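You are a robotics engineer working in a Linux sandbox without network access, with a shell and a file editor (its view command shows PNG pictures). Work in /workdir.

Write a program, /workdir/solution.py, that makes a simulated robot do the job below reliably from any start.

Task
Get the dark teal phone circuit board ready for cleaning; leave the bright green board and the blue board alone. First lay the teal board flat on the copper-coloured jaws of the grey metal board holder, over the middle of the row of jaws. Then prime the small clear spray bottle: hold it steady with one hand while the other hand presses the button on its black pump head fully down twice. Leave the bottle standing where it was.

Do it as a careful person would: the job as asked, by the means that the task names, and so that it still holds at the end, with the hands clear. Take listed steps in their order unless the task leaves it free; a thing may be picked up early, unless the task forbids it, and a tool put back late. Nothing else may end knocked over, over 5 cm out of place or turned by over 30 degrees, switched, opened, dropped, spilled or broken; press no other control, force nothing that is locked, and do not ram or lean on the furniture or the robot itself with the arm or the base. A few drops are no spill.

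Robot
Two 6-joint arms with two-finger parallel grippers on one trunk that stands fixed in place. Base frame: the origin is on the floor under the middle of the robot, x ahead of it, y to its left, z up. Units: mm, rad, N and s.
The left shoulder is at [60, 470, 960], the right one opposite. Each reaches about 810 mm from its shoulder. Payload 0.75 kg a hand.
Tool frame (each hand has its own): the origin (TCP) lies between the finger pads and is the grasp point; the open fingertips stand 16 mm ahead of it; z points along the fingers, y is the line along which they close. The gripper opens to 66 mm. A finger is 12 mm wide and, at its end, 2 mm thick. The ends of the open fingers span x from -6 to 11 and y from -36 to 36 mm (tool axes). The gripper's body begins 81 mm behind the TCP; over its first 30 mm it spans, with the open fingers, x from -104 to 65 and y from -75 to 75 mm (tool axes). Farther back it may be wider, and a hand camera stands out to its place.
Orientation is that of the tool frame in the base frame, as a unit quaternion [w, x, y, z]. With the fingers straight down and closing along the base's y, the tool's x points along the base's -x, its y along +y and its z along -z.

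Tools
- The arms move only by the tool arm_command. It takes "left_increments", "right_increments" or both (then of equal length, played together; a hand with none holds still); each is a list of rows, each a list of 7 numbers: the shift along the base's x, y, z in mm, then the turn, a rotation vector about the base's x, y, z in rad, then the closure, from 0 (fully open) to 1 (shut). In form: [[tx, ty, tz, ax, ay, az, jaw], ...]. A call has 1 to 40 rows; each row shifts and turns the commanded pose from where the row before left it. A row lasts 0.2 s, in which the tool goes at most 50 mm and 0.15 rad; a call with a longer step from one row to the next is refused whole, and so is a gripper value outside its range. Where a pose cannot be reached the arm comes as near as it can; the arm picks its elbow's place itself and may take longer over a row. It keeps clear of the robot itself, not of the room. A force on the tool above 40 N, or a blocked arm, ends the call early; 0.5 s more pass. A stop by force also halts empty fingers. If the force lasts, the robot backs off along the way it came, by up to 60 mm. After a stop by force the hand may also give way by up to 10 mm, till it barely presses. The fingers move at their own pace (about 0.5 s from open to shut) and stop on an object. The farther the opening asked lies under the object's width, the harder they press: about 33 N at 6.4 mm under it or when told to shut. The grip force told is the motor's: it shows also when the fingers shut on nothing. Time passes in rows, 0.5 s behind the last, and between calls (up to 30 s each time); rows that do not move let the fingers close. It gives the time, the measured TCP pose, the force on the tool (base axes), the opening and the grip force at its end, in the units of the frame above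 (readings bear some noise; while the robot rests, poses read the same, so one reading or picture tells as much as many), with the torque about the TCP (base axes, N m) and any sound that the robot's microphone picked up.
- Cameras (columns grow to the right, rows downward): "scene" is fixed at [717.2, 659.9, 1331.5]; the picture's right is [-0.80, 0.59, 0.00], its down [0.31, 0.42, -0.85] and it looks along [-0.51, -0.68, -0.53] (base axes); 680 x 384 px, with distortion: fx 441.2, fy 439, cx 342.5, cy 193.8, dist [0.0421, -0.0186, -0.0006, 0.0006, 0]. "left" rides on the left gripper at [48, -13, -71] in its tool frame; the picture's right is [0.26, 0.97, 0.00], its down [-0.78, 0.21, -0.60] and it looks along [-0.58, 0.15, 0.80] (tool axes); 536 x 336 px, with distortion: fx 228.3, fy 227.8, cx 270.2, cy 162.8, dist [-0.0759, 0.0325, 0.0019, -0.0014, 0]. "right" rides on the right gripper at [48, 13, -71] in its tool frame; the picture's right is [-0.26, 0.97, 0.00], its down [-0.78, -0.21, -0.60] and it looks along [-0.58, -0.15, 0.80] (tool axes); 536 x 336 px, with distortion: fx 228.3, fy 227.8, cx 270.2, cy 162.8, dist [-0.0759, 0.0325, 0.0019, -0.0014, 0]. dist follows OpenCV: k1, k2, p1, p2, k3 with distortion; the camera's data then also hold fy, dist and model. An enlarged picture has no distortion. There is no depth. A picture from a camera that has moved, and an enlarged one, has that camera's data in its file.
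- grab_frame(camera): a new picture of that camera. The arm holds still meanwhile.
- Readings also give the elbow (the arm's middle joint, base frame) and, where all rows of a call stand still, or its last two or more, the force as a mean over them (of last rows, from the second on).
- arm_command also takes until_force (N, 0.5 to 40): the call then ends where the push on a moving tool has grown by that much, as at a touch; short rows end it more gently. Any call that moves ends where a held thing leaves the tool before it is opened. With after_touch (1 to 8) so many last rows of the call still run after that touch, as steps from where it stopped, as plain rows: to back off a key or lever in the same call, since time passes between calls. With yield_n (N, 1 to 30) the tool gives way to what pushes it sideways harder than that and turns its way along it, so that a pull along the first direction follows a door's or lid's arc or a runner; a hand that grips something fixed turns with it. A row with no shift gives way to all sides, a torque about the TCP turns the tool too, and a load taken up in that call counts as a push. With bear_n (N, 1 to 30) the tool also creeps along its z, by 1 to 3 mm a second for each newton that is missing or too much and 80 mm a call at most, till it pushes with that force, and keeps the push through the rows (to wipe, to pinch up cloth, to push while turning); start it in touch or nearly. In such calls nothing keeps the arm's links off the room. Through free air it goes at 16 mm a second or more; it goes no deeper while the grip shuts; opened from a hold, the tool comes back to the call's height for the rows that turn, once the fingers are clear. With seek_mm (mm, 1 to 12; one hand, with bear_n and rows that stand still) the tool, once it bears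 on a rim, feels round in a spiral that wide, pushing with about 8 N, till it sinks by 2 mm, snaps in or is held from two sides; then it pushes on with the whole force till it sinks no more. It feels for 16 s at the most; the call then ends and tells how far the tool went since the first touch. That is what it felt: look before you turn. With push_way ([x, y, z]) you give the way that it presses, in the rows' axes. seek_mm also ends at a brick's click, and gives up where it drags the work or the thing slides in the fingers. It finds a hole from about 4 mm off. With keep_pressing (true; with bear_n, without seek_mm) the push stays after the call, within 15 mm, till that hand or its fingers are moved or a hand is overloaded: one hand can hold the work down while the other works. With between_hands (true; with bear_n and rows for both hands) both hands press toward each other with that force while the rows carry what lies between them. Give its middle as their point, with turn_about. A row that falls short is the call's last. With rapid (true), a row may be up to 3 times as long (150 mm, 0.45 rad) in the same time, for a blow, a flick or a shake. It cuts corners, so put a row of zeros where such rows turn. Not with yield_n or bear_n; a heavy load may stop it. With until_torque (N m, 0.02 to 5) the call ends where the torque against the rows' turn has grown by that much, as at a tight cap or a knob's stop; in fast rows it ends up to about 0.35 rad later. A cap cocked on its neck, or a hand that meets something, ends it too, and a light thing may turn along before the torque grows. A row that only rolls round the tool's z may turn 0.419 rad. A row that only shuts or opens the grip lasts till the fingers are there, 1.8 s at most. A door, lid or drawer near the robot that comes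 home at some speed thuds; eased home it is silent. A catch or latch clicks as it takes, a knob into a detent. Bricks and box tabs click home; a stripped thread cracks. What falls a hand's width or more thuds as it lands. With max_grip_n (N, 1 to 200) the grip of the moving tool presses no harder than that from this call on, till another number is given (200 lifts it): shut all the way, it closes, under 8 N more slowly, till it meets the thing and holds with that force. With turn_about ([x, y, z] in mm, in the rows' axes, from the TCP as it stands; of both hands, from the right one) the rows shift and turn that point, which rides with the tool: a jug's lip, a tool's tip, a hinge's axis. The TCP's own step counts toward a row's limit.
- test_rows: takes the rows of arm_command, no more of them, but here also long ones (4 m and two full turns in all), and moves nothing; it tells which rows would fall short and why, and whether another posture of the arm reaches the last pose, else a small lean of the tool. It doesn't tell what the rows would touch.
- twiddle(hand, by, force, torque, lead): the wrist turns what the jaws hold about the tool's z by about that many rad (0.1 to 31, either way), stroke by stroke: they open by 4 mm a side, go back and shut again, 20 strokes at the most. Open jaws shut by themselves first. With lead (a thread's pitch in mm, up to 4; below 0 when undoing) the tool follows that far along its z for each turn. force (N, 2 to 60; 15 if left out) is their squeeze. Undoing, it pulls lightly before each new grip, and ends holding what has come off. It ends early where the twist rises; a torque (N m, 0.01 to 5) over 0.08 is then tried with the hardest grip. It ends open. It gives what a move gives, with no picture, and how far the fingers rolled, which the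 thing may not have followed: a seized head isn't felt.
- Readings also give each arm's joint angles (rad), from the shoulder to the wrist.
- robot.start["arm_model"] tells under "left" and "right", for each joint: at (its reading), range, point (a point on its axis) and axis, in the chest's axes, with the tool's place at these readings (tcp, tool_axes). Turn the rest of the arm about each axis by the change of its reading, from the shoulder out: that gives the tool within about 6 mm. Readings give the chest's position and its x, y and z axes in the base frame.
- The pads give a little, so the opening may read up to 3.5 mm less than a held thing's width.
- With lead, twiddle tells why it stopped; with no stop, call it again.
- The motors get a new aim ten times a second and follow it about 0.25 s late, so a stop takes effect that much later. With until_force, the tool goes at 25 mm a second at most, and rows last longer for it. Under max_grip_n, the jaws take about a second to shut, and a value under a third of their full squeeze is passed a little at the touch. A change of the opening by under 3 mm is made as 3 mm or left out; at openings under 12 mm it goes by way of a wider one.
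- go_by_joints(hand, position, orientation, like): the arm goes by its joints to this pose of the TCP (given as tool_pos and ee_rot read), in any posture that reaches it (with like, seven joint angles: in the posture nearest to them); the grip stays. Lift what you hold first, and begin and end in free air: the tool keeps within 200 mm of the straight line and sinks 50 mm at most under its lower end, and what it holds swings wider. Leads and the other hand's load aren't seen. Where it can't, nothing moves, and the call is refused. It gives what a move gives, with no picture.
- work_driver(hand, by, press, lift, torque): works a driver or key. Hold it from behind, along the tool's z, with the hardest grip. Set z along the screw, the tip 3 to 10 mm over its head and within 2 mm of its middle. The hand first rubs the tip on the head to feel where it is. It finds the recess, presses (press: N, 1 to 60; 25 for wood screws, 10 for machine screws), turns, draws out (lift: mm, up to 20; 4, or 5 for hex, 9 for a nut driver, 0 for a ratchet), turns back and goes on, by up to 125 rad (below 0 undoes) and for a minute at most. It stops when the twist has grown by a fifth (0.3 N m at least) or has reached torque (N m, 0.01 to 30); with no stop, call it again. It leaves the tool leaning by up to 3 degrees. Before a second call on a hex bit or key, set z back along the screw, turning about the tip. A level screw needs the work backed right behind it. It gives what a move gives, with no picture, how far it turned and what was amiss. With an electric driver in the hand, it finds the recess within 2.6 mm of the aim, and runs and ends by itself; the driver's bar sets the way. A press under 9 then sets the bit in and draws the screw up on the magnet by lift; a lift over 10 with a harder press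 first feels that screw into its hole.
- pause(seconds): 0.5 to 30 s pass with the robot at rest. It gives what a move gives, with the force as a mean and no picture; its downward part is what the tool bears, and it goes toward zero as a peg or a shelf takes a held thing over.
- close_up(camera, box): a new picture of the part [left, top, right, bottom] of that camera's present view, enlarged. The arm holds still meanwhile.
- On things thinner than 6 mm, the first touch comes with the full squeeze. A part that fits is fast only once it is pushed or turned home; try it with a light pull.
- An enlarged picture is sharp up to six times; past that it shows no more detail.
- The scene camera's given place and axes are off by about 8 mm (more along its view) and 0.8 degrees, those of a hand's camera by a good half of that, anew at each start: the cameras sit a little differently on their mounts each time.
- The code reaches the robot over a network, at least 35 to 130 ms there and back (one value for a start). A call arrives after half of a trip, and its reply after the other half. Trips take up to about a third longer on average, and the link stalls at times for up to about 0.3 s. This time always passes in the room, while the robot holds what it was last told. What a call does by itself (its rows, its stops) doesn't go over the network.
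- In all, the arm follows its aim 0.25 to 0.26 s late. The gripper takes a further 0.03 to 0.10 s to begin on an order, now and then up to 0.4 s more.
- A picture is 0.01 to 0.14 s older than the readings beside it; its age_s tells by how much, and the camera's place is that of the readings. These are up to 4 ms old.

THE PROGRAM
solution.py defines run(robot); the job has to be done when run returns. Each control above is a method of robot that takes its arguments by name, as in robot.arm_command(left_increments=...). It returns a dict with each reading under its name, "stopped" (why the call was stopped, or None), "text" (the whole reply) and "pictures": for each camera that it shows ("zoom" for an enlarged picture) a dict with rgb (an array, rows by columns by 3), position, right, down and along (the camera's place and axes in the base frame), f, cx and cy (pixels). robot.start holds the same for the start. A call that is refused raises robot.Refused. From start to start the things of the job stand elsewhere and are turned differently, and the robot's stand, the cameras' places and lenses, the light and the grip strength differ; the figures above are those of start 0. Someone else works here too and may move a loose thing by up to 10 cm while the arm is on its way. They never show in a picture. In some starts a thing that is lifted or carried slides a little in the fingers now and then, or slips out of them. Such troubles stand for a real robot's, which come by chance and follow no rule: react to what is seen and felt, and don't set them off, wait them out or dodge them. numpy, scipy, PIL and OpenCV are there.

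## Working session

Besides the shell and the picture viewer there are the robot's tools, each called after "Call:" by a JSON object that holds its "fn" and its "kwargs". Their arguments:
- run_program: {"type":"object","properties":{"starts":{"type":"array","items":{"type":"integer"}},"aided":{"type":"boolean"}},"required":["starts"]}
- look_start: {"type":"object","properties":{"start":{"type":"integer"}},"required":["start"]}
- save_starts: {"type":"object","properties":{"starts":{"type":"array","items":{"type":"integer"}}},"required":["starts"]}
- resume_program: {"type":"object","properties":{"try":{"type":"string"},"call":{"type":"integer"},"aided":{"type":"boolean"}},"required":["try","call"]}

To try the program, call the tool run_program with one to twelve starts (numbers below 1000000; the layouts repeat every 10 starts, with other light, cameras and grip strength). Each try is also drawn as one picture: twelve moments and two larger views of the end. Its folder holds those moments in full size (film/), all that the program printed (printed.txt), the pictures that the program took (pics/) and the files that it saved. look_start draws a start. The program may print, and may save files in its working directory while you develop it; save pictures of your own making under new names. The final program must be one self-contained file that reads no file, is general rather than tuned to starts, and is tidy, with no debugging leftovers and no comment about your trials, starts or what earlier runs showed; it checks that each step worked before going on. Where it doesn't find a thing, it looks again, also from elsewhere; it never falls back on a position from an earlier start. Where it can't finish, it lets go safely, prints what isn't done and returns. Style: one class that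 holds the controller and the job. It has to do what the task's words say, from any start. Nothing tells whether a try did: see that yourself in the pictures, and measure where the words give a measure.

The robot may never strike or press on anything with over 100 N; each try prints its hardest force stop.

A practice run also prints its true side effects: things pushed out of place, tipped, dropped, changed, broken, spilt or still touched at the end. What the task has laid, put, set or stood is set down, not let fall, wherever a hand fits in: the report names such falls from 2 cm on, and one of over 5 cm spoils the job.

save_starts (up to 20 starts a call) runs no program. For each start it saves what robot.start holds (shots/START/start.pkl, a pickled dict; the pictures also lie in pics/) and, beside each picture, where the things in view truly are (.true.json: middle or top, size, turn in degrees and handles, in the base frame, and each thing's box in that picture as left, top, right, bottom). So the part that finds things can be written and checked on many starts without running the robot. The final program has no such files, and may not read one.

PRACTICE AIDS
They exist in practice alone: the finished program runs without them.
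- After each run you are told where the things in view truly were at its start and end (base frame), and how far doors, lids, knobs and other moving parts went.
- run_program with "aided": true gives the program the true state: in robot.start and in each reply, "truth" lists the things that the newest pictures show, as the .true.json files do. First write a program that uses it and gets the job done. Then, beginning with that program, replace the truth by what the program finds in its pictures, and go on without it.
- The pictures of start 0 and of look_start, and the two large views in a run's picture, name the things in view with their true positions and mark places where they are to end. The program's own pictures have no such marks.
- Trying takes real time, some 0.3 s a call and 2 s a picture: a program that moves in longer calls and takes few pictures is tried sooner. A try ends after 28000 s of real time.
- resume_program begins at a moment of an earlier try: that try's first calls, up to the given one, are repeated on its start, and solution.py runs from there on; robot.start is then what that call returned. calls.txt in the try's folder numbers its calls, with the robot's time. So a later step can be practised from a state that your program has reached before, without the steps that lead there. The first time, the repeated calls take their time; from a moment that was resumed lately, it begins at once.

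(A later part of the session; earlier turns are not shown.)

Call:
{"fn": "run_program", "kwargs": {"starts": [2070,2171,2272,2373,2474,2575,2676,2777,2878,2979]}}

```text
start 2070: the program ran to its end; ended at 295 s after 183 calls; force stops 0; side effects: none; picture: runs/025_start2070/film.png
truly, at the start (base frame, mm): phone mainboard middle [354.0, 294.0, 742.0], turned 97.0 degrees; board holder jaws top [521.0, 100.0, 760.0], turned -90.0 degrees; small spray bottle middle [480.0, -50.0, 792.0], turned -90.0 degrees; spray button middle [480.0, -50.0, 865.0], slid to -0.0 (shut 0.0, open 4.0); spray pump head middle [480.0, -50.0, 800.0], turned -90.0 degrees; chip clamp lever middle [469.0, 83.0, 757.0], turned to 0.0 degrees (shut 0.0, open 80.0); chip clamp slider middle [473.0, 145.0, 757.0], slid to 0.0 (shut 0.0, open 20.0); right holder jaw middle [521.0, 71.0, 757.0], slid to -0.0 (shut -4.0, open 16.0); circuit board holder middle [501.0, 100.0, 752.0], turned -90.0 degrees; left holder jaw middle [521.0, 129.0, 757.0], slid to 0.0 (shut -4.0, open 16.0); holder screw knob middle [521.0, 143.0, 751.0], turned to 0.0 degrees (shut -480.0, open 1920.0); phone mainboard middle [635.0, -266.0, 746.0], turned -89.0 degrees
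truly, at the end (base frame, mm): phone mainboard middle [520.0, 100.0, 766.0], turned 90.0 degrees; board holder jaws top [521.0, 100.0, 760.0], turned -90.0 degrees; small spray bottle middle [482.0, -48.0, 792.0], turned -88.0 degrees; spray button middle [482.0, -48.0, 865.0], slid to -0.0 (shut 0.0, open 4.0); spray pump head middle [482.0, -48.0, 800.0], turned -88.0 degrees; chip clamp lever middle [469.0, 83.0, 757.0], turned to 0.0 degrees (shut 0.0, open 80.0); chip clamp slider middle [473.0, 145.0, 757.0], slid to 0.0 (shut 0.0, open 20.0); right holder jaw middle [521.0, 71.0, 757.0], slid to -0.0 (shut -4.0, open 16.0); circuit board holder middle [501.0, 100.0, 752.0], turned -90.0 degrees; left holder jaw middle [521.0, 129.0, 757.0], slid to -0.0 (shut -4.0, open 16.0); holder screw knob middle [521.0, 143.0, 751.0], turned to -0.0 degrees (shut -480.0, open 1920.0); phone mainboard middle [635.0, -266.0, 746.0], turned -89.0 degrees
truly, parts that move: spray button slides from 0 (shut) to 4 (open) mm: -0 at the start, -0 to 4.4 on the way, -0 at the end; chip clamp lever turns from 0 (shut) to 80 (open) degrees: 0 at the start, 0 to 0 on the way, 0 at the end; chip clamp slider slides from 0 (shut) to 20 (open) mm: 0 at the start, 0 to 0 on the way, 0 at the end; right holder jaw slides from -4 (shut) to 16 (open) mm: -0 at the start, -0 to -0 on the way, -0 at the end; left holder jaw slides from -4 (shut) to 16 (open) mm: 0 at the start, 0 to 0 on the way, -0 at the end; holder screw knob turns from -480 (shut) to 1920 (open) degrees: 0 at the start, 0 to 0 on the way, -0 at the end
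Letting go, since the board has moved.
Letting go, since a move was stopped: stopped in row 4 (left hand): the held thing left the tool; the commanded pose is now the measured one.
Done: the teal board lies on the holder and the bottle is primed.

start 2171: the program ran to its end; ended at 224 s after 145 calls; force stops 0; side effects: none; picture: runs/025_start2171/film.png
truly, at the start (base frame, mm): phone mainboard middle [517.0, 237.0, 742.0], turned 118.0 degrees; board holder jaws top [471.0, 50.0, 760.0], turned -90.0 degrees; small spray bottle middle [430.0, -100.0, 792.0], turned -90.0 degrees; spray button middle [430.0, -100.0, 865.0], slid to -0.0 (shut 0.0, open 4.0); chip clamp slider middle [423.0, 95.0, 757.0], slid to 0.0 (shut 0.0, open 20.0); spray pump head middle [430.0, -100.0, 800.0], turned -90.0 degrees; holder screw knob middle [471.0, 93.0, 751.0], turned to 0.0 degrees (shut -480.0, open 1920.0); left holder jaw middle [471.0, 79.0, 757.0], slid to 0.0 (shut -4.0, open 16.0); chip clamp lever middle [419.0, 33.0, 757.0], turned to 0.0 degrees (shut 0.0, open 80.0); circuit board holder middle [451.0, 50.0, 752.0], turned -90.0 degrees; right holder jaw middle [471.0, 21.0, 757.0], slid to -0.0 (shut -4.0, open 16.0); cotton swab middle [638.0, 279.0, 742.0], turned -138.0 degrees; cotton swab middle [676.0, 218.0, 742.0], turned -96.0 degrees
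truly, at the end (base frame, mm): phone mainboard middle [471.0, 50.0, 766.0], turned 90.0 degrees; board holder jaws top [471.0, 50.0, 760.0], turned -90.0 degrees; small spray bottle middle [431.0, -98.0, 792.0], turned -91.0 degrees; spray button middle [431.0, -98.0, 865.0], slid to -0.0 (shut 0.0, open 4.0); chip clamp slider middle [423.0, 95.0, 757.0], slid to 0.0 (shut 0.0, open 20.0); spray pump head middle [431.0, -98.0, 800.0], turned -91.0 degrees; holder screw knob middle [471.0, 93.0, 751.0], turned to -0.0 degrees (shut -480.0, open 1920.0); left holder jaw middle [471.0, 79.0, 757.0], slid to -0.0 (shut -4.0, open 16.0); chip clamp lever middle [419.0, 33.0, 757.0], turned to 0.0 degrees (shut 0.0, open 80.0); circuit board holder middle [451.0, 50.0, 752.0], turned -90.0 degrees; right holder jaw middle [471.0, 21.0, 757.0], slid to -0.0 (shut -4.0, open 16.0); cotton swab middle [638.0, 279.0, 742.0], turned -138.0 degrees; cotton swab middle [676.0, 218.0, 742.0], turned -96.0 degrees
truly, parts that move: spray button slides from 0 (shut) to 4 (open) mm: -0 at the start, -0 to 4.4 on the way, -0 at the end; chip clamp slider slides from 0 (shut) to 20 (open) mm: 0 at the start, 0 to 0 on the way, 0 at the end; holder screw knob turns from -480 (shut) to 1920 (open) degrees: 0 at the start, 0 to 0 on the way, -0 at the end; left holder jaw slides from -4 (shut) to 16 (open) mm: 0 at the start, 0 to 0 on the way, -0 at the end; chip clamp lever turns from 0 (shut) to 80 (open) degrees: 0 at the start, 0 to 0 on the way, 0 at the end; right holder jaw slides from -4 (shut) to 16 (open) mm: -0 at the start, -0 to -0 on the way, -0 at the end
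Letting go, since the board has moved.
Done: the teal board lies on the holder and the bottle is primed.

start 2272: the program ran to its end; ended at 232 s after 145 calls; force stops 0; side effects: none; picture: runs/025_start2272/film.png
truly, at the start (base frame, mm): phone mainboard middle [523.0, 337.0, 742.0], turned 141.0 degrees; board holder jaws top [521.0, 50.0, 760.0], turned -90.0 degrees; small spray bottle middle [480.0, -100.0, 792.0], turned -90.0 degrees; spray button middle [480.0, -100.0, 865.0], slid to -0.0 (shut 0.0, open 4.0); spray pump head middle [480.0, -100.0, 800.0], turned -90.0 degrees; chip clamp slider middle [473.0, 95.0, 757.0], slid to 0.0 (shut 0.0, open 20.0); chip clamp lever middle [469.0, 33.0, 757.0], turned to 0.0 degrees (shut 0.0, open 80.0); circuit board holder middle [501.0, 50.0, 752.0], turned -90.0 degrees; left holder jaw middle [521.0, 79.0, 757.0], slid to 0.0 (shut -4.0, open 16.0); holder screw knob middle [521.0, 93.0, 751.0], turned to 0.0 degrees (shut -480.0, open 1920.0); right holder jaw middle [521.0, 21.0, 757.0], slid to -0.0 (shut -4.0, open 16.0)
truly, at the end (base frame, mm): phone mainboard middle [521.0, 50.0, 766.0], turned 90.0 degrees; board holder jaws top [521.0, 50.0, 760.0], turned -90.0 degrees; small spray bottle middle [481.0, -99.0, 792.0], turned -89.0 degrees; spray button middle [481.0, -99.0, 865.0], slid to -0.0 (shut 0.0, open 4.0); spray pump head middle [481.0, -99.0, 800.0], turned -89.0 degrees; chip clamp slider middle [473.0, 95.0, 757.0], slid to 0.0 (shut 0.0, open 20.0); chip clamp lever middle [469.0, 33.0, 757.0], turned to 0.0 degrees (shut 0.0, open 80.0); circuit board holder middle [501.0, 50.0, 752.0], turned -90.0 degrees; left holder jaw middle [521.0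, 79.0, 757.0], slid to 0.0 (shut -4.0, open 16.0); holder screw knob middle [521.0, 93.0, 751.0], turned to 0.0 degrees (shut -480.0, open 1920.0); right holder jaw middle [521.0, 21.0, 757.0], slid to 0.0 (shut -4.0, open 16.0)
truly, parts that move: spray button slides from 0 (shut) to 4 (open) mm: -0 at the start, -0 to 4.4 on the way, -0 at the end; chip clamp slider slides from 0 (shut) to 20 (open) mm: 0 at the start, 0 to 0 on the way, 0 at the end; chip clamp lever turns from 0 (shut) to 80 (open) degrees: 0 at the start, 0 to 0 on the way, 0 at the end; left holder jaw slides from -4 (shut) to 16 (open) mm: 0 at the start, 0 to 0 on the way, 0 at the end; holder screw knob turns from -480 (shut) to 1920 (open) degrees: 0 at the start, 0 to 0 on the way, 0 at the end; right holder jaw slides from -4 (shut) to 16 (open) mm: -0 at the start, -0 to -0 on the way, 0 at the end
Letting go, since a move was stopped: stopped in row 4 (left hand): the held thing left the tool; the commanded pose is now the measured one.
Done: the teal board lies on the holder and the bottle is primed.

start 2373: the program ran to its end; ended at 256 s after 166 calls; force stops 0; side effects: none; picture: runs/025_start2373/film.png
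truly, at the start (base frame, mm): phone mainboard middle [275.0, 228.0, 742.0], turned -24.0 degrees; board holder jaws top [421.0, 50.0, 760.0], turned -90.0 degrees; small spray bottle middle [380.0, -100.0, 792.0], turned -90.0 degrees; spray button middle [380.0, -100.0, 865.0], slid to -0.0 (shut 0.0, open 4.0); spray pump head middle [380.0, -100.0, 800.0], turned -90.0 degrees; chip clamp slider middle [373.0, 96.0, 757.0], slid to 0.0 (shut 0.0, open 20.0); left holder jaw middle [421.0, 79.0, 757.0], slid to 0.0 (shut -4.0, open 16.0); holder screw knob middle [421.0, 93.0, 751.0], turned to 0.0 degrees (shut -480.0, open 1920.0); chip clamp lever middle [369.0, 33.0, 757.0], turned to 0.0 degrees (shut 0.0, open 80.0); circuit board holder middle [401.0, 50.0, 752.0], turned -90.0 degrees; right holder jaw middle [421.0, 21.0, 757.0], slid to -0.0 (shut -4.0, open 16.0); cotton swab middle [588.0, 280.0, 742.0], turned -138.0 degrees; cotton swab middle [626.0, 218.0, 742.0], turned -96.0 degrees; cross precision screwdriver middle [671.0, 90.0, 746.0], turned -6.0 degrees; flat precision screwdriver middle [656.0, 44.0, 746.0], turned 14.0 degrees; cotton swab middle [661.0, 250.0, 742.0], turned -66.0 degrees
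truly, at the end (base frame, mm): phone mainboard middle [420.0, 50.0, 766.0], turned -90.0 degrees; board holder jaws top [421.0, 50.0, 760.0], turned -90.0 degrees; small spray bottle middle [377.0, -101.0, 792.0], turned -90.0 degrees; spray button middle [377.0, -101.0, 865.0], slid to -0.0 (shut 0.0, open 4.0); spray pump head middle [377.0, -101.0, 800.0], turned -90.0 degrees; chip clamp slider middle [373.0, 95.0, 757.0], slid to 0.0 (shut 0.0, open 20.0); left holder jaw middle [421.0, 79.0, 757.0], slid to 0.0 (shut -4.0, open 16.0); holder screw knob middle [421.0, 93.0, 751.0], turned to 0.0 degrees (shut -480.0, open 1920.0); chip clamp lever middle [369.0, 33.0, 757.0], turned to 0.0 degrees (shut 0.0, open 80.0); circuit board holder middle [400.0, 50.0, 752.0], turned -90.0 degrees; right holder jaw middle [421.0, 21.0, 757.0], slid to 0.0 (shut -4.0, open 16.0); cross precision screwdriver middle [671.0, 90.0, 746.0], turned -6.0 degrees; flat precision screwdriver middle [656.0, 44.0, 746.0], turned 14.0 degrees
truly, parts that move: spray button slides from 0 (shut) to 4 (open) mm: -0 at the start, -0 to 4.4 on the way, -0 at the end; chip clamp slider slides from 0 (shut) to 20 (open) mm: 0 at the start, 0 to 0 on the way, 0 at the end; left holder jaw slides from -4 (shut) to 16 (open) mm: 0 at the start, 0 to 0 on the way, 0 at the end; holder screw knob turns from -480 (shut) to 1920 (open) degrees: 0 at the start, 0 to 0 on the way, 0 at the end; chip clamp lever turns from 0 (shut) to 80 (open) degrees: 0 at the start, 0 to 0 on the way, 0 at the end; right holder jaw slides from -4 (shut) to 16 (open) mm: -0 at the start, -0 to -0 on the way, 0 at the end
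Letting go, since the board has moved.
Letting go, since a move was stopped: stopped in row 4 (left hand): the held thing left the tool; the commanded pose is now the measured one.
Done: the teal board lies on the holder and the bottle is primed.

start 2474: the program ran to its end; ended at 179 s after 117 calls; force stops 0; side effects: none; picture: runs/025_start2474/film.png
truly, at the start (base frame, mm): phone mainboard middle [307.0, 281.0, 742.0], turned 178.0 degrees; board holder jaws top [421.0, 50.0, 760.0], turned -90.0 degrees; small spray bottle middle [380.0, -100.0, 792.0], turned -90.0 degrees; spray button middle [380.0, -100.0, 865.0], slid to -0.0 (shut 0.0, open 4.0); spray pump head middle [380.0, -100.0, 800.0], turned -90.0 degrees; chip clamp lever middle [369.0, 33.0, 757.0], turned to 0.0 degrees (shut 0.0, open 80.0); right holder jaw middle [421.0, 21.0, 757.0], slid to -0.0 (shut -4.0, open 16.0); circuit board holder middle [401.0, 50.0, 752.0], turned -90.0 degrees; chip clamp slider middle [373.0, 95.0, 757.0], slid to 0.0 (shut 0.0, open 20.0); left holder jaw middle [421.0, 79.0, 757.0], slid to 0.0 (shut -4.0, open 16.0); holder screw knob middle [421.0, 93.0, 751.0], turned to 0.0 degrees (shut -480.0, open 1920.0); microfibre cloth middle [603.0, -102.0, 743.0], its own corners [[505.0, -9.0, 743.0], [509.0, -195.0, 743.0], [695.0, -192.0, 743.0], [691.0, -7.0, 743.0]], 100% lying open; phone mainboard middle [535.0, -316.0, 746.0], turned -89.0 degrees; board tray middle [565.0, -315.0, 747.0], turned -88.0 degrees; flat precision screwdriver middle [656.0, 44.0, 746.0], turned 14.0 degrees; cotton swab middle [588.0, 279.0, 742.0], turned -138.0 degrees
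truly, at the end (base frame, mm): phone mainboard middle [421.0, 49.0, 766.0], turned 90.0 degrees; board holder jaws top [421.0, 50.0, 760.0], turned -90.0 degrees; small spray bottle middle [380.0, -100.0, 792.0], turned -90.0 degrees; spray button middle [380.0, -100.0, 865.0], slid to -0.0 (shut 0.0, open 4.0); spray pump head middle [380.0, -100.0, 800.0], turned -90.0 degrees; chip clamp lever middle [369.0, 33.0, 757.0], turned to 0.0 degrees (shut 0.0, open 80.0); right holder jaw middle [421.0, 21.0, 757.0], slid to -0.0 (shut -4.0, open 16.0); circuit board holder middle [401.0, 50.0, 752.0], turned -90.0 degrees; chip clamp slider middle [373.0, 95.0, 757.0], slid to 0.0 (shut 0.0, open 20.0); left holder jaw middle [421.0, 79.0, 757.0], slid to -0.0 (shut -4.0, open 16.0); holder screw knob middle [421.0, 93.0, 751.0], turned to -0.0 degrees (shut -480.0, open 1920.0); microfibre cloth middle [603.0, -102.0, 743.0], its own corners [[505.0, -9.0, 743.0], [509.0, -195.0, 743.0], [695.0, -192.0, 743.0], [691.0, -7.0, 743.0]], 100% lying open; phone mainboard middle [535.0, -316.0, 746.0], turned -89.0 degrees; board tray middle [565.0, -315.0, 747.0], turned -88.0 degrees; flat precision screwdriver middle [656.0, 44.0, 746.0], turned 14.0 degrees; cotton swab middle [588.0, 279.0, 742.0], turned -138.0 degrees
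truly, parts that move: spray button slides from 0 (shut) to 4 (open) mm: -0 at the start, -0 to 4.4 on the way, -0 at the end; chip clamp lever turns from 0 (shut) to 80 (open) degrees: 0 at the start, 0 to 0 on the way, 0 at the end; right holder jaw slides from -4 (shut) to 16 (open) mm: -0 at the start, -0 to -0 on the way, -0 at the end; chip clamp slider slides from 0 (shut) to 20 (open) mm: 0 at the start, 0 to 0 on the way, 0 at the end; left holder jaw slides from -4 (shut) to 16 (open) mm: 0 at the start, 0 to 0 on the way, -0 at the end; holder screw knob turns from -480 (shut) to 1920 (open) degrees: 0 at the start, 0 to 0 on the way, -0 at the end
Done: the teal board lies on the holder and the bottle is primed.

start 2575: the program ran to its end; ended at 197 s after 120 calls; force stops 0; side effects: none; picture: runs/025_start2575/film.png
truly, at the start (base frame, mm): phone mainboard middle [456.0, 244.0, 742.0], turned 25.0 degrees; board holder jaws top [521.0, 50.0, 760.0], turned -90.0 degrees; small spray bottle middle [480.0, -100.0, 792.0], turned -90.0 degrees; spray button middle [480.0, -100.0, 865.0], slid to -0.0 (shut 0.0, open 4.0); spray pump head middle [480.0, -100.0, 800.0], turned -90.0 degrees; chip clamp lever middle [469.0, 33.0, 757.0], turned to 0.0 degrees (shut 0.0, open 80.0); right holder jaw middle [521.0, 21.0, 757.0], slid to -0.0 (shut -4.0, open 16.0); circuit board holder middle [501.0, 50.0, 752.0], turned -90.0 degrees; chip clamp slider middle [473.0, 95.0, 757.0], slid to 0.0 (shut 0.0, open 20.0); left holder jaw middle [521.0, 79.0, 757.0], slid to 0.0 (shut -4.0, open 16.0); holder screw knob middle [521.0, 93.0, 751.0], turned to 0.0 degrees (shut -480.0, open 1920.0)
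truly, at the end (base frame, mm): phone mainboard middle [522.0, 49.0, 766.0], turned 90.0 degrees; board holder jaws top [521.0, 50.0, 760.0], turned -90.0 degrees; small spray bottle middle [481.0, -99.0, 792.0], turned -90.0 degrees; spray button middle [481.0, -99.0, 865.0], slid to -0.0 (shut 0.0, open 4.0); spray pump head middle [481.0, -99.0, 800.0], turned -90.0 degrees; chip clamp lever middle [469.0, 33.0, 757.0], turned to 0.0 degrees (shut 0.0, open 80.0); right holder jaw middle [521.0, 21.0, 757.0], slid to 0.0 (shut -4.0, open 16.0); circuit board holder middle [501.0, 50.0, 752.0], turned -90.0 degrees; chip clamp slider middle [473.0, 95.0, 757.0], slid to 0.0 (shut 0.0, open 20.0); left holder jaw middle [521.0, 79.0, 757.0], slid to 0.0 (shut -4.0, open 16.0); holder screw knob middle [521.0, 93.0, 751.0], turned to 0.0 degrees (shut -480.0, open 1920.0)
truly, parts that move: spray button slides from 0 (shut) to 4 (open) mm: -0 at the start, -0 to 4.4 on the way, -0 at the end; chip clamp lever turns from 0 (shut) to 80 (open) degrees: 0 at the start, 0 to 0 on the way, 0 at the end; right holder jaw slides from -4 (shut) to 16 (open) mm: -0 at the start, -0 to -0 on the way, 0 at the end; chip clamp slider slides from 0 (shut) to 20 (open) mm: 0 at the start, 0 to 0 on the way, 0 at the end; left holder jaw slides from -4 (shut) to 16 (open) mm: 0 at the start, 0 to 0 on the way, 0 at the end; holder screw knob turns from -480 (shut) to 1920 (open) degrees: 0 at the start, 0 to 0 on the way, 0 at the end
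Done: the teal board lies on the holder and the bottle is primed.

start 2676: the program ran to its end; ended at 209 s after 126 calls; force stops 0; side effects: none; picture: runs/025_start2676/film.png
truly, at the start (base frame, mm): phone mainboard middle [441.0, 294.0, 742.0], turned -143.0 degrees; board holder jaws top [521.0, 50.0, 760.0], turned -90.0 degrees; small spray bottle middle [480.0, -100.0, 792.0], turned -90.0 degrees; spray button middle [480.0, -100.0, 865.0], slid to -0.0 (shut 0.0, open 4.0); spray pump head middle [480.0, -100.0, 800.0], turned -90.0 degrees; chip clamp slider middle [473.0, 96.0, 757.0], slid to 0.0 (shut 0.0, open 20.0); chip clamp lever middle [469.0, 33.0, 757.0], turned to 0.0 degrees (shut 0.0, open 80.0); holder screw knob middle [521.0, 93.0, 751.0], turned to 0.0 degrees (shut -480.0, open 1920.0); left holder jaw middle [521.0, 79.0, 757.0], slid to 0.0 (shut -4.0, open 16.0); circuit board holder middle [501.0, 50.0, 752.0], turned -90.0 degrees; right holder jaw middle [521.0, 21.0, 757.0], slid to -0.0 (shut -4.0, open 16.0); cotton swab middle [688.0, 280.0, 742.0], turned -138.0 degrees; cotton swab middle [726.0, 218.0, 742.0], turned -96.0 degrees
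truly, at the end (base frame, mm): phone mainboard middle [521.0, 52.0, 766.0], turned -90.0 degrees; board holder jaws top [521.0, 50.0, 760.0], turned -90.0 degrees; small spray bottle middle [479.0, -100.0, 792.0], turned -89.0 degrees; spray button middle [479.0, -100.0, 865.0], slid to -0.0 (shut 0.0, open 4.0); spray pump head middle [479.0, -100.0, 800.0], turned -89.0 degrees; chip clamp slider middle [473.0, 95.0, 757.0], slid to 0.0 (shut 0.0, open 20.0); chip clamp lever middle [469.0, 33.0, 757.0], turned to 0.0 degrees (shut 0.0, open 80.0); holder screw knob middle [521.0, 93.0, 751.0], turned to 0.0 degrees (shut -480.0, open 1920.0); left holder jaw middle [521.0, 79.0, 757.0], slid to 0.0 (shut -4.0, open 16.0); right holder jaw middle [521.0, 21.0, 757.0], slid to 0.0 (shut -4.0, open 16.0); circuit board holder middle [500.0, 50.0, 752.0], turned -90.0 degrees; cotton swab middle [688.0, 280.0, 742.0], turned -138.0 degrees; cotton swab middle [726.0, 218.0, 742.0], turned -96.0 degrees
truly, parts that move: spray button slides from 0 (shut) to 4 (open) mm: -0 at the start, -0 to 4.4 on the way, -0 at the end; chip clamp slider slides from 0 (shut) to 20 (open) mm: 0 at the start, 0 to 0 on the way, 0 at the end; chip clamp lever turns from 0 (shut) to 80 (open) degrees: 0 at the start, 0 to 0 on the way, 0 at the end; holder screw knob turns from -480 (shut) to 1920 (open) degrees: 0 at the start, 0 to 0 on the way, 0 at the end; left holder jaw slides from -4 (shut) to 16 (open) mm: 0 at the start, 0 to 0 on the way, 0 at the end; right holder jaw slides from -4 (shut) to 16 (open) mm: -0 at the start, -0 to -0 on the way, 0 at the end
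Done: the teal board lies on the holder and the bottle is primed.

start 2777: the program ran to its end; ended at 186 s after 116 calls; force stops 0; side effects: none; picture: runs/025_start2777/film.png
truly, at the start (base frame, mm): phone mainboard middle [307.0, 279.0, 742.0], turned -34.0 degrees; board holder jaws top [421.0, 100.0, 760.0], turned -90.0 degrees; small spray bottle middle [380.0, -50.0, 792.0], turned -90.0 degrees; spray button middle [380.0, -50.0, 865.0], slid to -0.0 (shut 0.0, open 4.0); spray pump head middle [380.0, -50.0, 800.0], turned -90.0 degrees; chip clamp slider middle [373.0, 145.0, 757.0], slid to 0.0 (shut 0.0, open 20.0); left holder jaw middle [421.0, 129.0, 757.0], slid to 0.0 (shut -4.0, open 16.0); holder screw knob middle [421.0, 143.0, 751.0], turned to 0.0 degrees (shut -480.0, open 1920.0); chip clamp lever middle [369.0, 83.0, 757.0], turned to 0.0 degrees (shut 0.0, open 80.0); circuit board holder middle [401.0, 100.0, 752.0], turned -90.0 degrees; right holder jaw middle [421.0, 71.0, 757.0], slid to -0.0 (shut -4.0, open 16.0); microfibre cloth middle [603.0, -52.0, 743.0], its own corners [[505.0, 41.0, 743.0], [509.0, -145.0, 743.0], [695.0, -142.0, 743.0], [691.0, 43.0, 743.0]], 100% lying open; phone mainboard middle [535.0, -266.0, 746.0], turned -89.0 degrees; cotton swab middle [588.0, 329.0, 742.0], turned -138.0 degrees; cotton swab middle [626.0, 268.0, 742.0], turned -96.0 degrees; board tray middle [565.0, -265.0, 747.0], turned -88.0 degrees
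truly, at the end (base frame, mm): phone mainboard middle [421.0, 100.0, 766.0], turned -90.0 degrees; board holder jaws top [421.0, 100.0, 760.0], turned -90.0 degrees; small spray bottle middle [381.0, -49.0, 792.0], turned -90.0 degrees; spray button middle [381.0, -49.0, 865.0], slid to -0.0 (shut 0.0, open 4.0); spray pump head middle [381.0, -49.0, 800.0], turned -90.0 degrees; chip clamp slider middle [373.0, 145.0, 757.0], slid to 0.0 (shut 0.0, open 20.0); left holder jaw middle [421.0, 129.0, 757.0], slid to -0.0 (shut -4.0, open 16.0); holder screw knob middle [421.0, 143.0, 751.0], turned to -0.0 degrees (shut -480.0, open 1920.0); chip clamp lever middle [369.0, 83.0, 757.0], turned to 0.0 degrees (shut 0.0, open 80.0); circuit board holder middle [401.0, 100.0, 752.0], turned -90.0 degrees; right holder jaw middle [421.0, 71.0, 757.0], slid to -0.0 (shut -4.0, open 16.0); phone mainboard middle [535.0, -266.0, 746.0], turned -89.0 degrees; microfibre cloth middle [603.0, -52.0, 743.0], its own corners [[505.0, 41.0, 743.0], [509.0, -145.0, 743.0], [695.0, -142.0, 743.0], [691.0, 43.0, 743.0]], 100% lying open; board tray middle [565.0, -265.0, 747.0], turned -88.0 degrees; cross precision screwdriver middle [671.0, 140.0, 746.0], turned -6.0 degrees; flat precision screwdriver middle [656.0, 94.0, 746.0], turned 14.0 degrees
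truly, parts that move: spray button slides from 0 (shut) to 4 (open) mm: -0 at the start, -0 to 4.4 on the way, -0 at the end; chip clamp slider slides from 0 (shut) to 20 (open) mm: 0 at the start, 0 to 0 on the way, 0 at the end; left holder jaw slides from -4 (shut) to 16 (open) mm: 0 at the start, 0 to 0 on the way, -0 at the end; holder screw knob turns from -480 (shut) to 1920 (open) degrees: 0 at the start, 0 to 0 on the way, -0 at the end; chip clamp lever turns from 0 (shut) to 80 (open) degrees: 0 at the start, 0 to 0 on the way, 0 at the end; right holder jaw slides from -4 (shut) to 16 (open) mm: -0 at the start, -0 to -0 on the way, -0 at the end
Done: the teal board lies on the holder and the bottle is primed.

start 2878: the program ran to its end; ended at 236 s after 151 calls; force stops 0; side effects: none; picture: runs/025_start2878/film.png
truly, at the start (base frame, mm): phone mainboard middle [461.0, 311.0, 742.0], turned 20.0 degrees; board holder jaws top [471.0, 50.0, 760.0], turned -90.0 degrees; small spray bottle middle [430.0, -100.0, 792.0], turned -90.0 degrees; spray button middle [430.0, -100.0, 865.0], slid to -0.0 (shut 0.0, open 4.0); spray pump head middle [430.0, -100.0, 800.0], turned -90.0 degrees; chip clamp lever middle [419.0, 33.0, 757.0], turned to 0.0 degrees (shut 0.0, open 80.0); right holder jaw middle [471.0, 21.0, 757.0], slid to -0.0 (shut -4.0, open 16.0); circuit board holder middle [451.0, 50.0, 752.0], turned -90.0 degrees; chip clamp slider middle [423.0, 96.0, 757.0], slid to 0.0 (shut 0.0, open 20.0); left holder jaw middle [471.0, 79.0, 757.0], slid to 0.0 (shut -4.0, open 16.0); holder screw knob middle [471.0, 93.0, 751.0], turned to 0.0 degrees (shut -480.0, open 1920.0); microfibre cloth middle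 [653.0, -102.0, 743.0], its own corners [[555.0, -9.0, 743.0], [559.0, -195.0, 743.0], [745.0, -192.0, 743.0], [741.0, -6.0, 743.0]], 100% lying open; phone mainboard middle [585.0, -316.0, 746.0], turned -89.0 degrees; board tray middle [615.0, -315.0, 747.0], turned -88.0 degrees
truly, at the end (base frame, mm): phone mainboard middle [472.0, 50.0, 766.0], turned 90.0 degrees; board holder jaws top [471.0, 50.0, 760.0], turned -90.0 degrees; small spray bottle middle [427.0, -102.0, 792.0], turned -90.0 degrees; spray button middle [427.0, -102.0, 865.0], slid to -0.0 (shut 0.0, open 4.0); spray pump head middle [427.0, -102.0, 800.0], turned -90.0 degrees; chip clamp lever middle [419.0, 33.0, 757.0], turned to 0.0 degrees (shut 0.0, open 80.0); right holder jaw middle [471.0, 21.0, 757.0], slid to -0.0 (shut -4.0, open 16.0); circuit board holder middle [451.0, 50.0, 752.0], turned -90.0 degrees; chip clamp slider middle [423.0, 95.0, 757.0], slid to 0.0 (shut 0.0, open 20.0); left holder jaw middle [471.0, 79.0, 757.0], slid to -0.0 (shut -4.0, open 16.0); holder screw knob middle [471.0, 93.0, 751.0], turned to -0.0 degrees (shut -480.0, open 1920.0); microfibre cloth middle [653.0, -102.0, 743.0], its own corners [[555.0, -9.0, 743.0], [559.0, -195.0, 743.0], [745.0, -192.0, 743.0], [741.0, -6.0, 743.0]], 100% lying open; phone mainboard middle [585.0, -316.0, 746.0], turned -89.0 degrees; board tray middle [615.0, -315.0, 747.0], turned -88.0 degrees
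truly, parts that move: spray button slides from 0 (shut) to 4 (open) mm: -0 at the start, -0 to 4.4 on the way, -0 at the end; chip clamp lever turns from 0 (shut) to 80 (open) degrees: 0 at the start, 0 to 0 on the way, 0 at the end; right holder jaw slides from -4 (shut) to 16 (open) mm: -0 at the start, -0 to -0 on the way, -0 at the end; chip clamp slider slides from 0 (shut) to 20 (open) mm: 0 at the start, 0 to 0 on the way, 0 at the end; left holder jaw slides from -4 (shut) to 16 (open) mm: 0 at the start, 0 to 0 on the way, -0 at the end; holder screw knob turns from -480 (shut) to 1920 (open) degrees: 0 at the start, 0 to 0 on the way, -0 at the end
Letting go, since a move was stopped: stopped in row 10 (left hand): the held thing left the tool; the commanded pose is now the measured one.
Done: the teal board lies on the holder and the bottle is primed.

start 2979: the program ran to its end; ended at 250 s after 151 calls; force stops 0; side effects: none; picture: runs/025_start2979/film.png
truly, at the start (base frame, mm): phone mainboard middle [512.0, 283.0, 742.0], turned -22.0 degrees; board holder jaws top [471.0, 50.0, 760.0], turned -90.0 degrees; small spray bottle middle [430.0, -100.0, 792.0], turned -90.0 degrees; spray button middle [430.0, -100.0, 865.0], slid to -0.0 (shut 0.0, open 4.0); spray pump head middle [430.0, -100.0, 800.0], turned -90.0 degrees; chip clamp slider middle [423.0, 95.0, 757.0], slid to 0.0 (shut 0.0, open 20.0); chip clamp lever middle [419.0, 33.0, 757.0], turned to 0.0 degrees (shut 0.0, open 80.0); left holder jaw middle [471.0, 79.0, 757.0], slid to 0.0 (shut -4.0, open 16.0); holder screw knob middle [471.0, 93.0, 751.0], turned to 0.0 degrees (shut -480.0, open 1920.0); circuit board holder middle [451.0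, 50.0, 752.0], turned -90.0 degrees; right holder jaw middle [471.0, 21.0, 757.0], slid to -0.0 (shut -4.0, open 16.0); phone mainboard middle [585.0, -316.0, 746.0], turned -89.0 degrees; microfibre cloth middle [653.0, -102.0, 743.0], its own corners [[555.0, -9.0, 743.0], [559.0, -195.0, 743.0], [745.0, -192.0, 743.0], [741.0, -7.0, 743.0]], 100% lying open
truly, at the end (base frame, mm): phone mainboard middle [473.0, 50.0, 766.0], turned -89.0 degrees; board holder jaws top [471.0, 50.0, 760.0], turned -90.0 degrees; small spray bottle middle [432.0, -99.0, 792.0], turned -91.0 degrees; spray button middle [432.0, -99.0, 865.0], slid to -0.0 (shut 0.0, open 4.0); spray pump head middle [432.0, -99.0, 800.0], turned -91.0 degrees; chip clamp slider middle [423.0, 95.0, 757.0], slid to 0.0 (shut 0.0, open 20.0); chip clamp lever middle [419.0, 33.0, 757.0], turned to 0.0 degrees (shut 0.0, open 80.0); left holder jaw middle [471.0, 79.0, 757.0], slid to 0.0 (shut -4.0, open 16.0); holder screw knob middle [471.0, 93.0, 751.0], turned to 0.0 degrees (shut -480.0, open 1920.0); circuit board holder middle [451.0, 50.0, 752.0], turned -90.0 degrees; right holder jaw middle [471.0, 21.0, 757.0], slid to 0.0 (shut -4.0, open 16.0); phone mainboard middle [585.0, -316.0, 746.0], turned -89.0 degrees; microfibre cloth middle [653.0, -102.0, 743.0], its own corners [[555.0, -9.0, 743.0], [559.0, -195.0, 743.0], [745.0, -192.0, 743.0], [741.0, -7.0, 743.0]], 100% lying open
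truly, parts that move: spray button slides from 0 (shut) to 4 (open) mm: -0 at the start, -0 to 4.4 on the way, -0 at the end; chip clamp slider slides from 0 (shut) to 20 (open) mm: 0 at the start, 0 to 0 on the way, 0 at the end; chip clamp lever turns from 0 (shut) to 80 (open) degrees: 0 at the start, 0 to 0 on the way, 0 at the end; left holder jaw slides from -4 (shut) to 16 (open) mm: 0 at the start, 0 to 0 on the way, 0 at the end; holder screw knob turns from -480 (shut) to 1920 (open) degrees: 0 at the start, 0 to 0 on the way, 0 at the end; right holder jaw slides from -4 (shut) to 16 (open) mm: -0 at the start, -0 to -0 on the way, 0 at the end
Letting go, since the board has moved.
Done: the teal board lies on the holder and the bottle is primed.
```

```bash
cd /workdir && md5sum solution.py old/final_candidate_2.py runs/025_start*/solution.py | awk '{print $1}' | sort | uniq -c; grep -n -i -E "open\(|pickle|truth|imwrite|start [0-9]|debug" solution.py; for d in runs/025_start*; do echo "$d slips=$(grep -c 'left the tool' $d/printed.txt) moved=$(grep -c 'has moved' $d/printed.txt) $(tail -1 $d/printed.txt | cut -c1-5)"; done
python3 - <<'E'
import cv2,glob,numpy as np
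rows=[]
for s in (2070,2171,2373,2979):
    fs=sorted(glob.glob(f'runs/025_start{s}/film/*.png'))
    ims=[]
    for f in (fs[0],fs[2],fs[3],fs[4],fs[-1]):
        im=cv2.imread(f); h,w=im.shape[:2]
        im=cv2.resize(im[int(.35*h):,int(.3*w):int(.9*w)],(360,220))
        cv2.putText(im,f"{s} {f.split('_')[-1][:-4]}",(4,14),0,0.5,(0,255,255),1); ims.append(im)
    rows.append(np.hstack(ims))
cv2.imwrite('pics/final_check.png',np.vstack(rows))
E
```

```text
     12 4e9d363ed23b8048f3931fa1008f1cd6
runs/025_start2070 slips=1 moved=1 Done:
runs/025_start2171 slips=0 moved=1 Done:
runs/025_start2272 slips=1 moved=0 Done:
runs/025_start2373 slips=1 moved=1 Done:
runs/025_start2474 slips=0 moved=0 Done:
runs/025_start2575 slips=0 moved=0 Done:
runs/025_start2676 slips=0 moved=0 Done:
runs/025_start2777 slips=0 moved=0 Done:
runs/025_start2878 slips=1 moved=0 Done:
runs/025_start2979 slips=0 moved=1 Done:
```

View /workdir/runs/025_start2373/film.png

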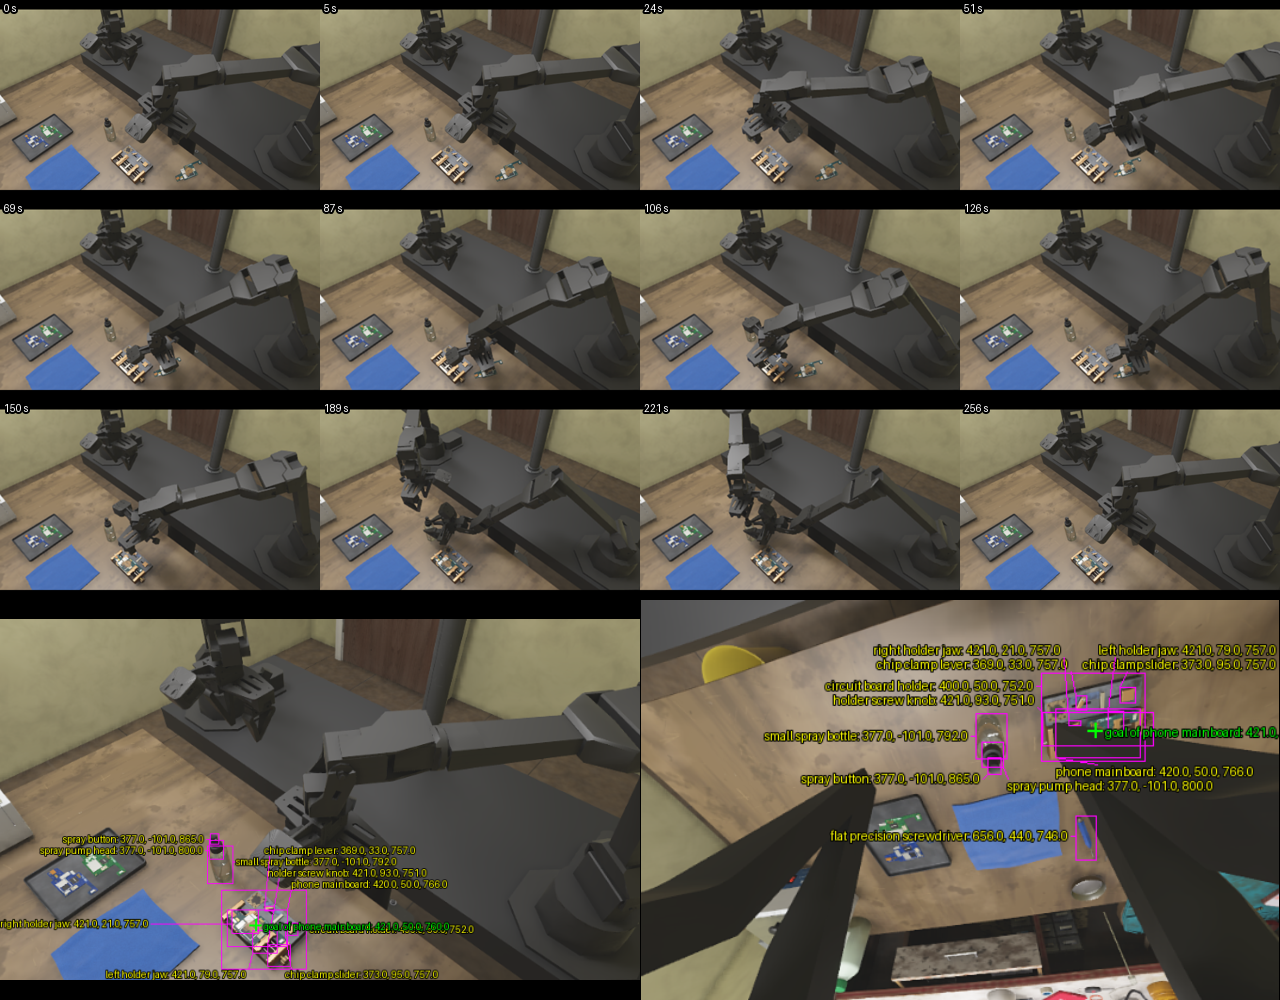

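View /workdir/pics/final_check.png

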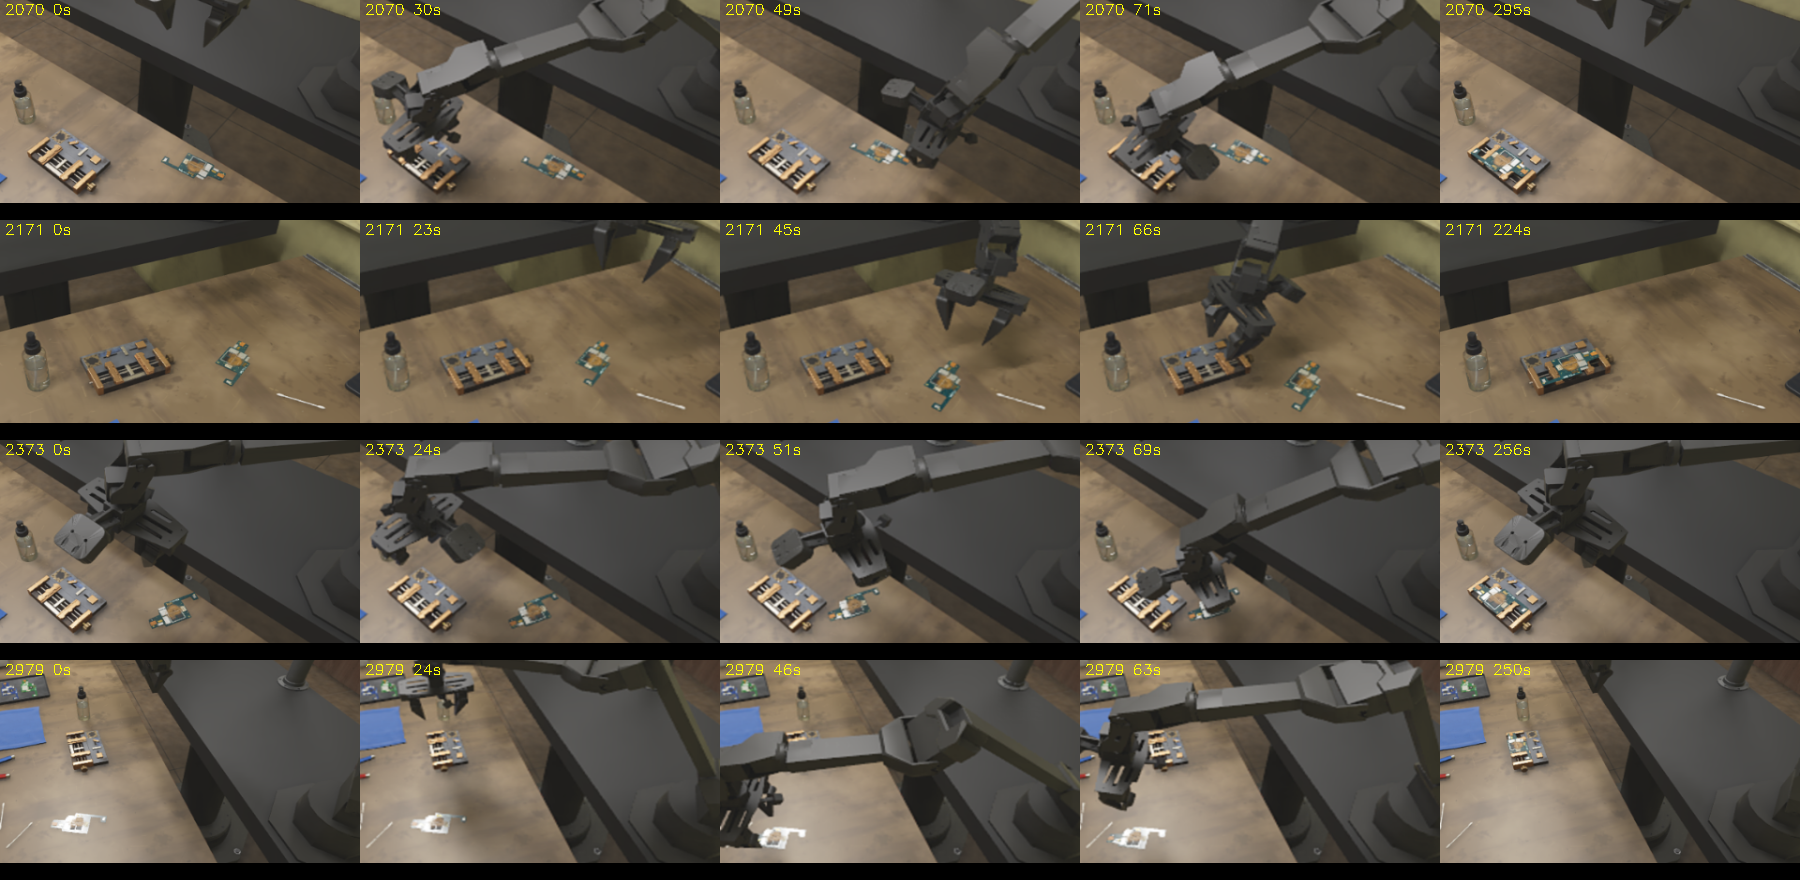

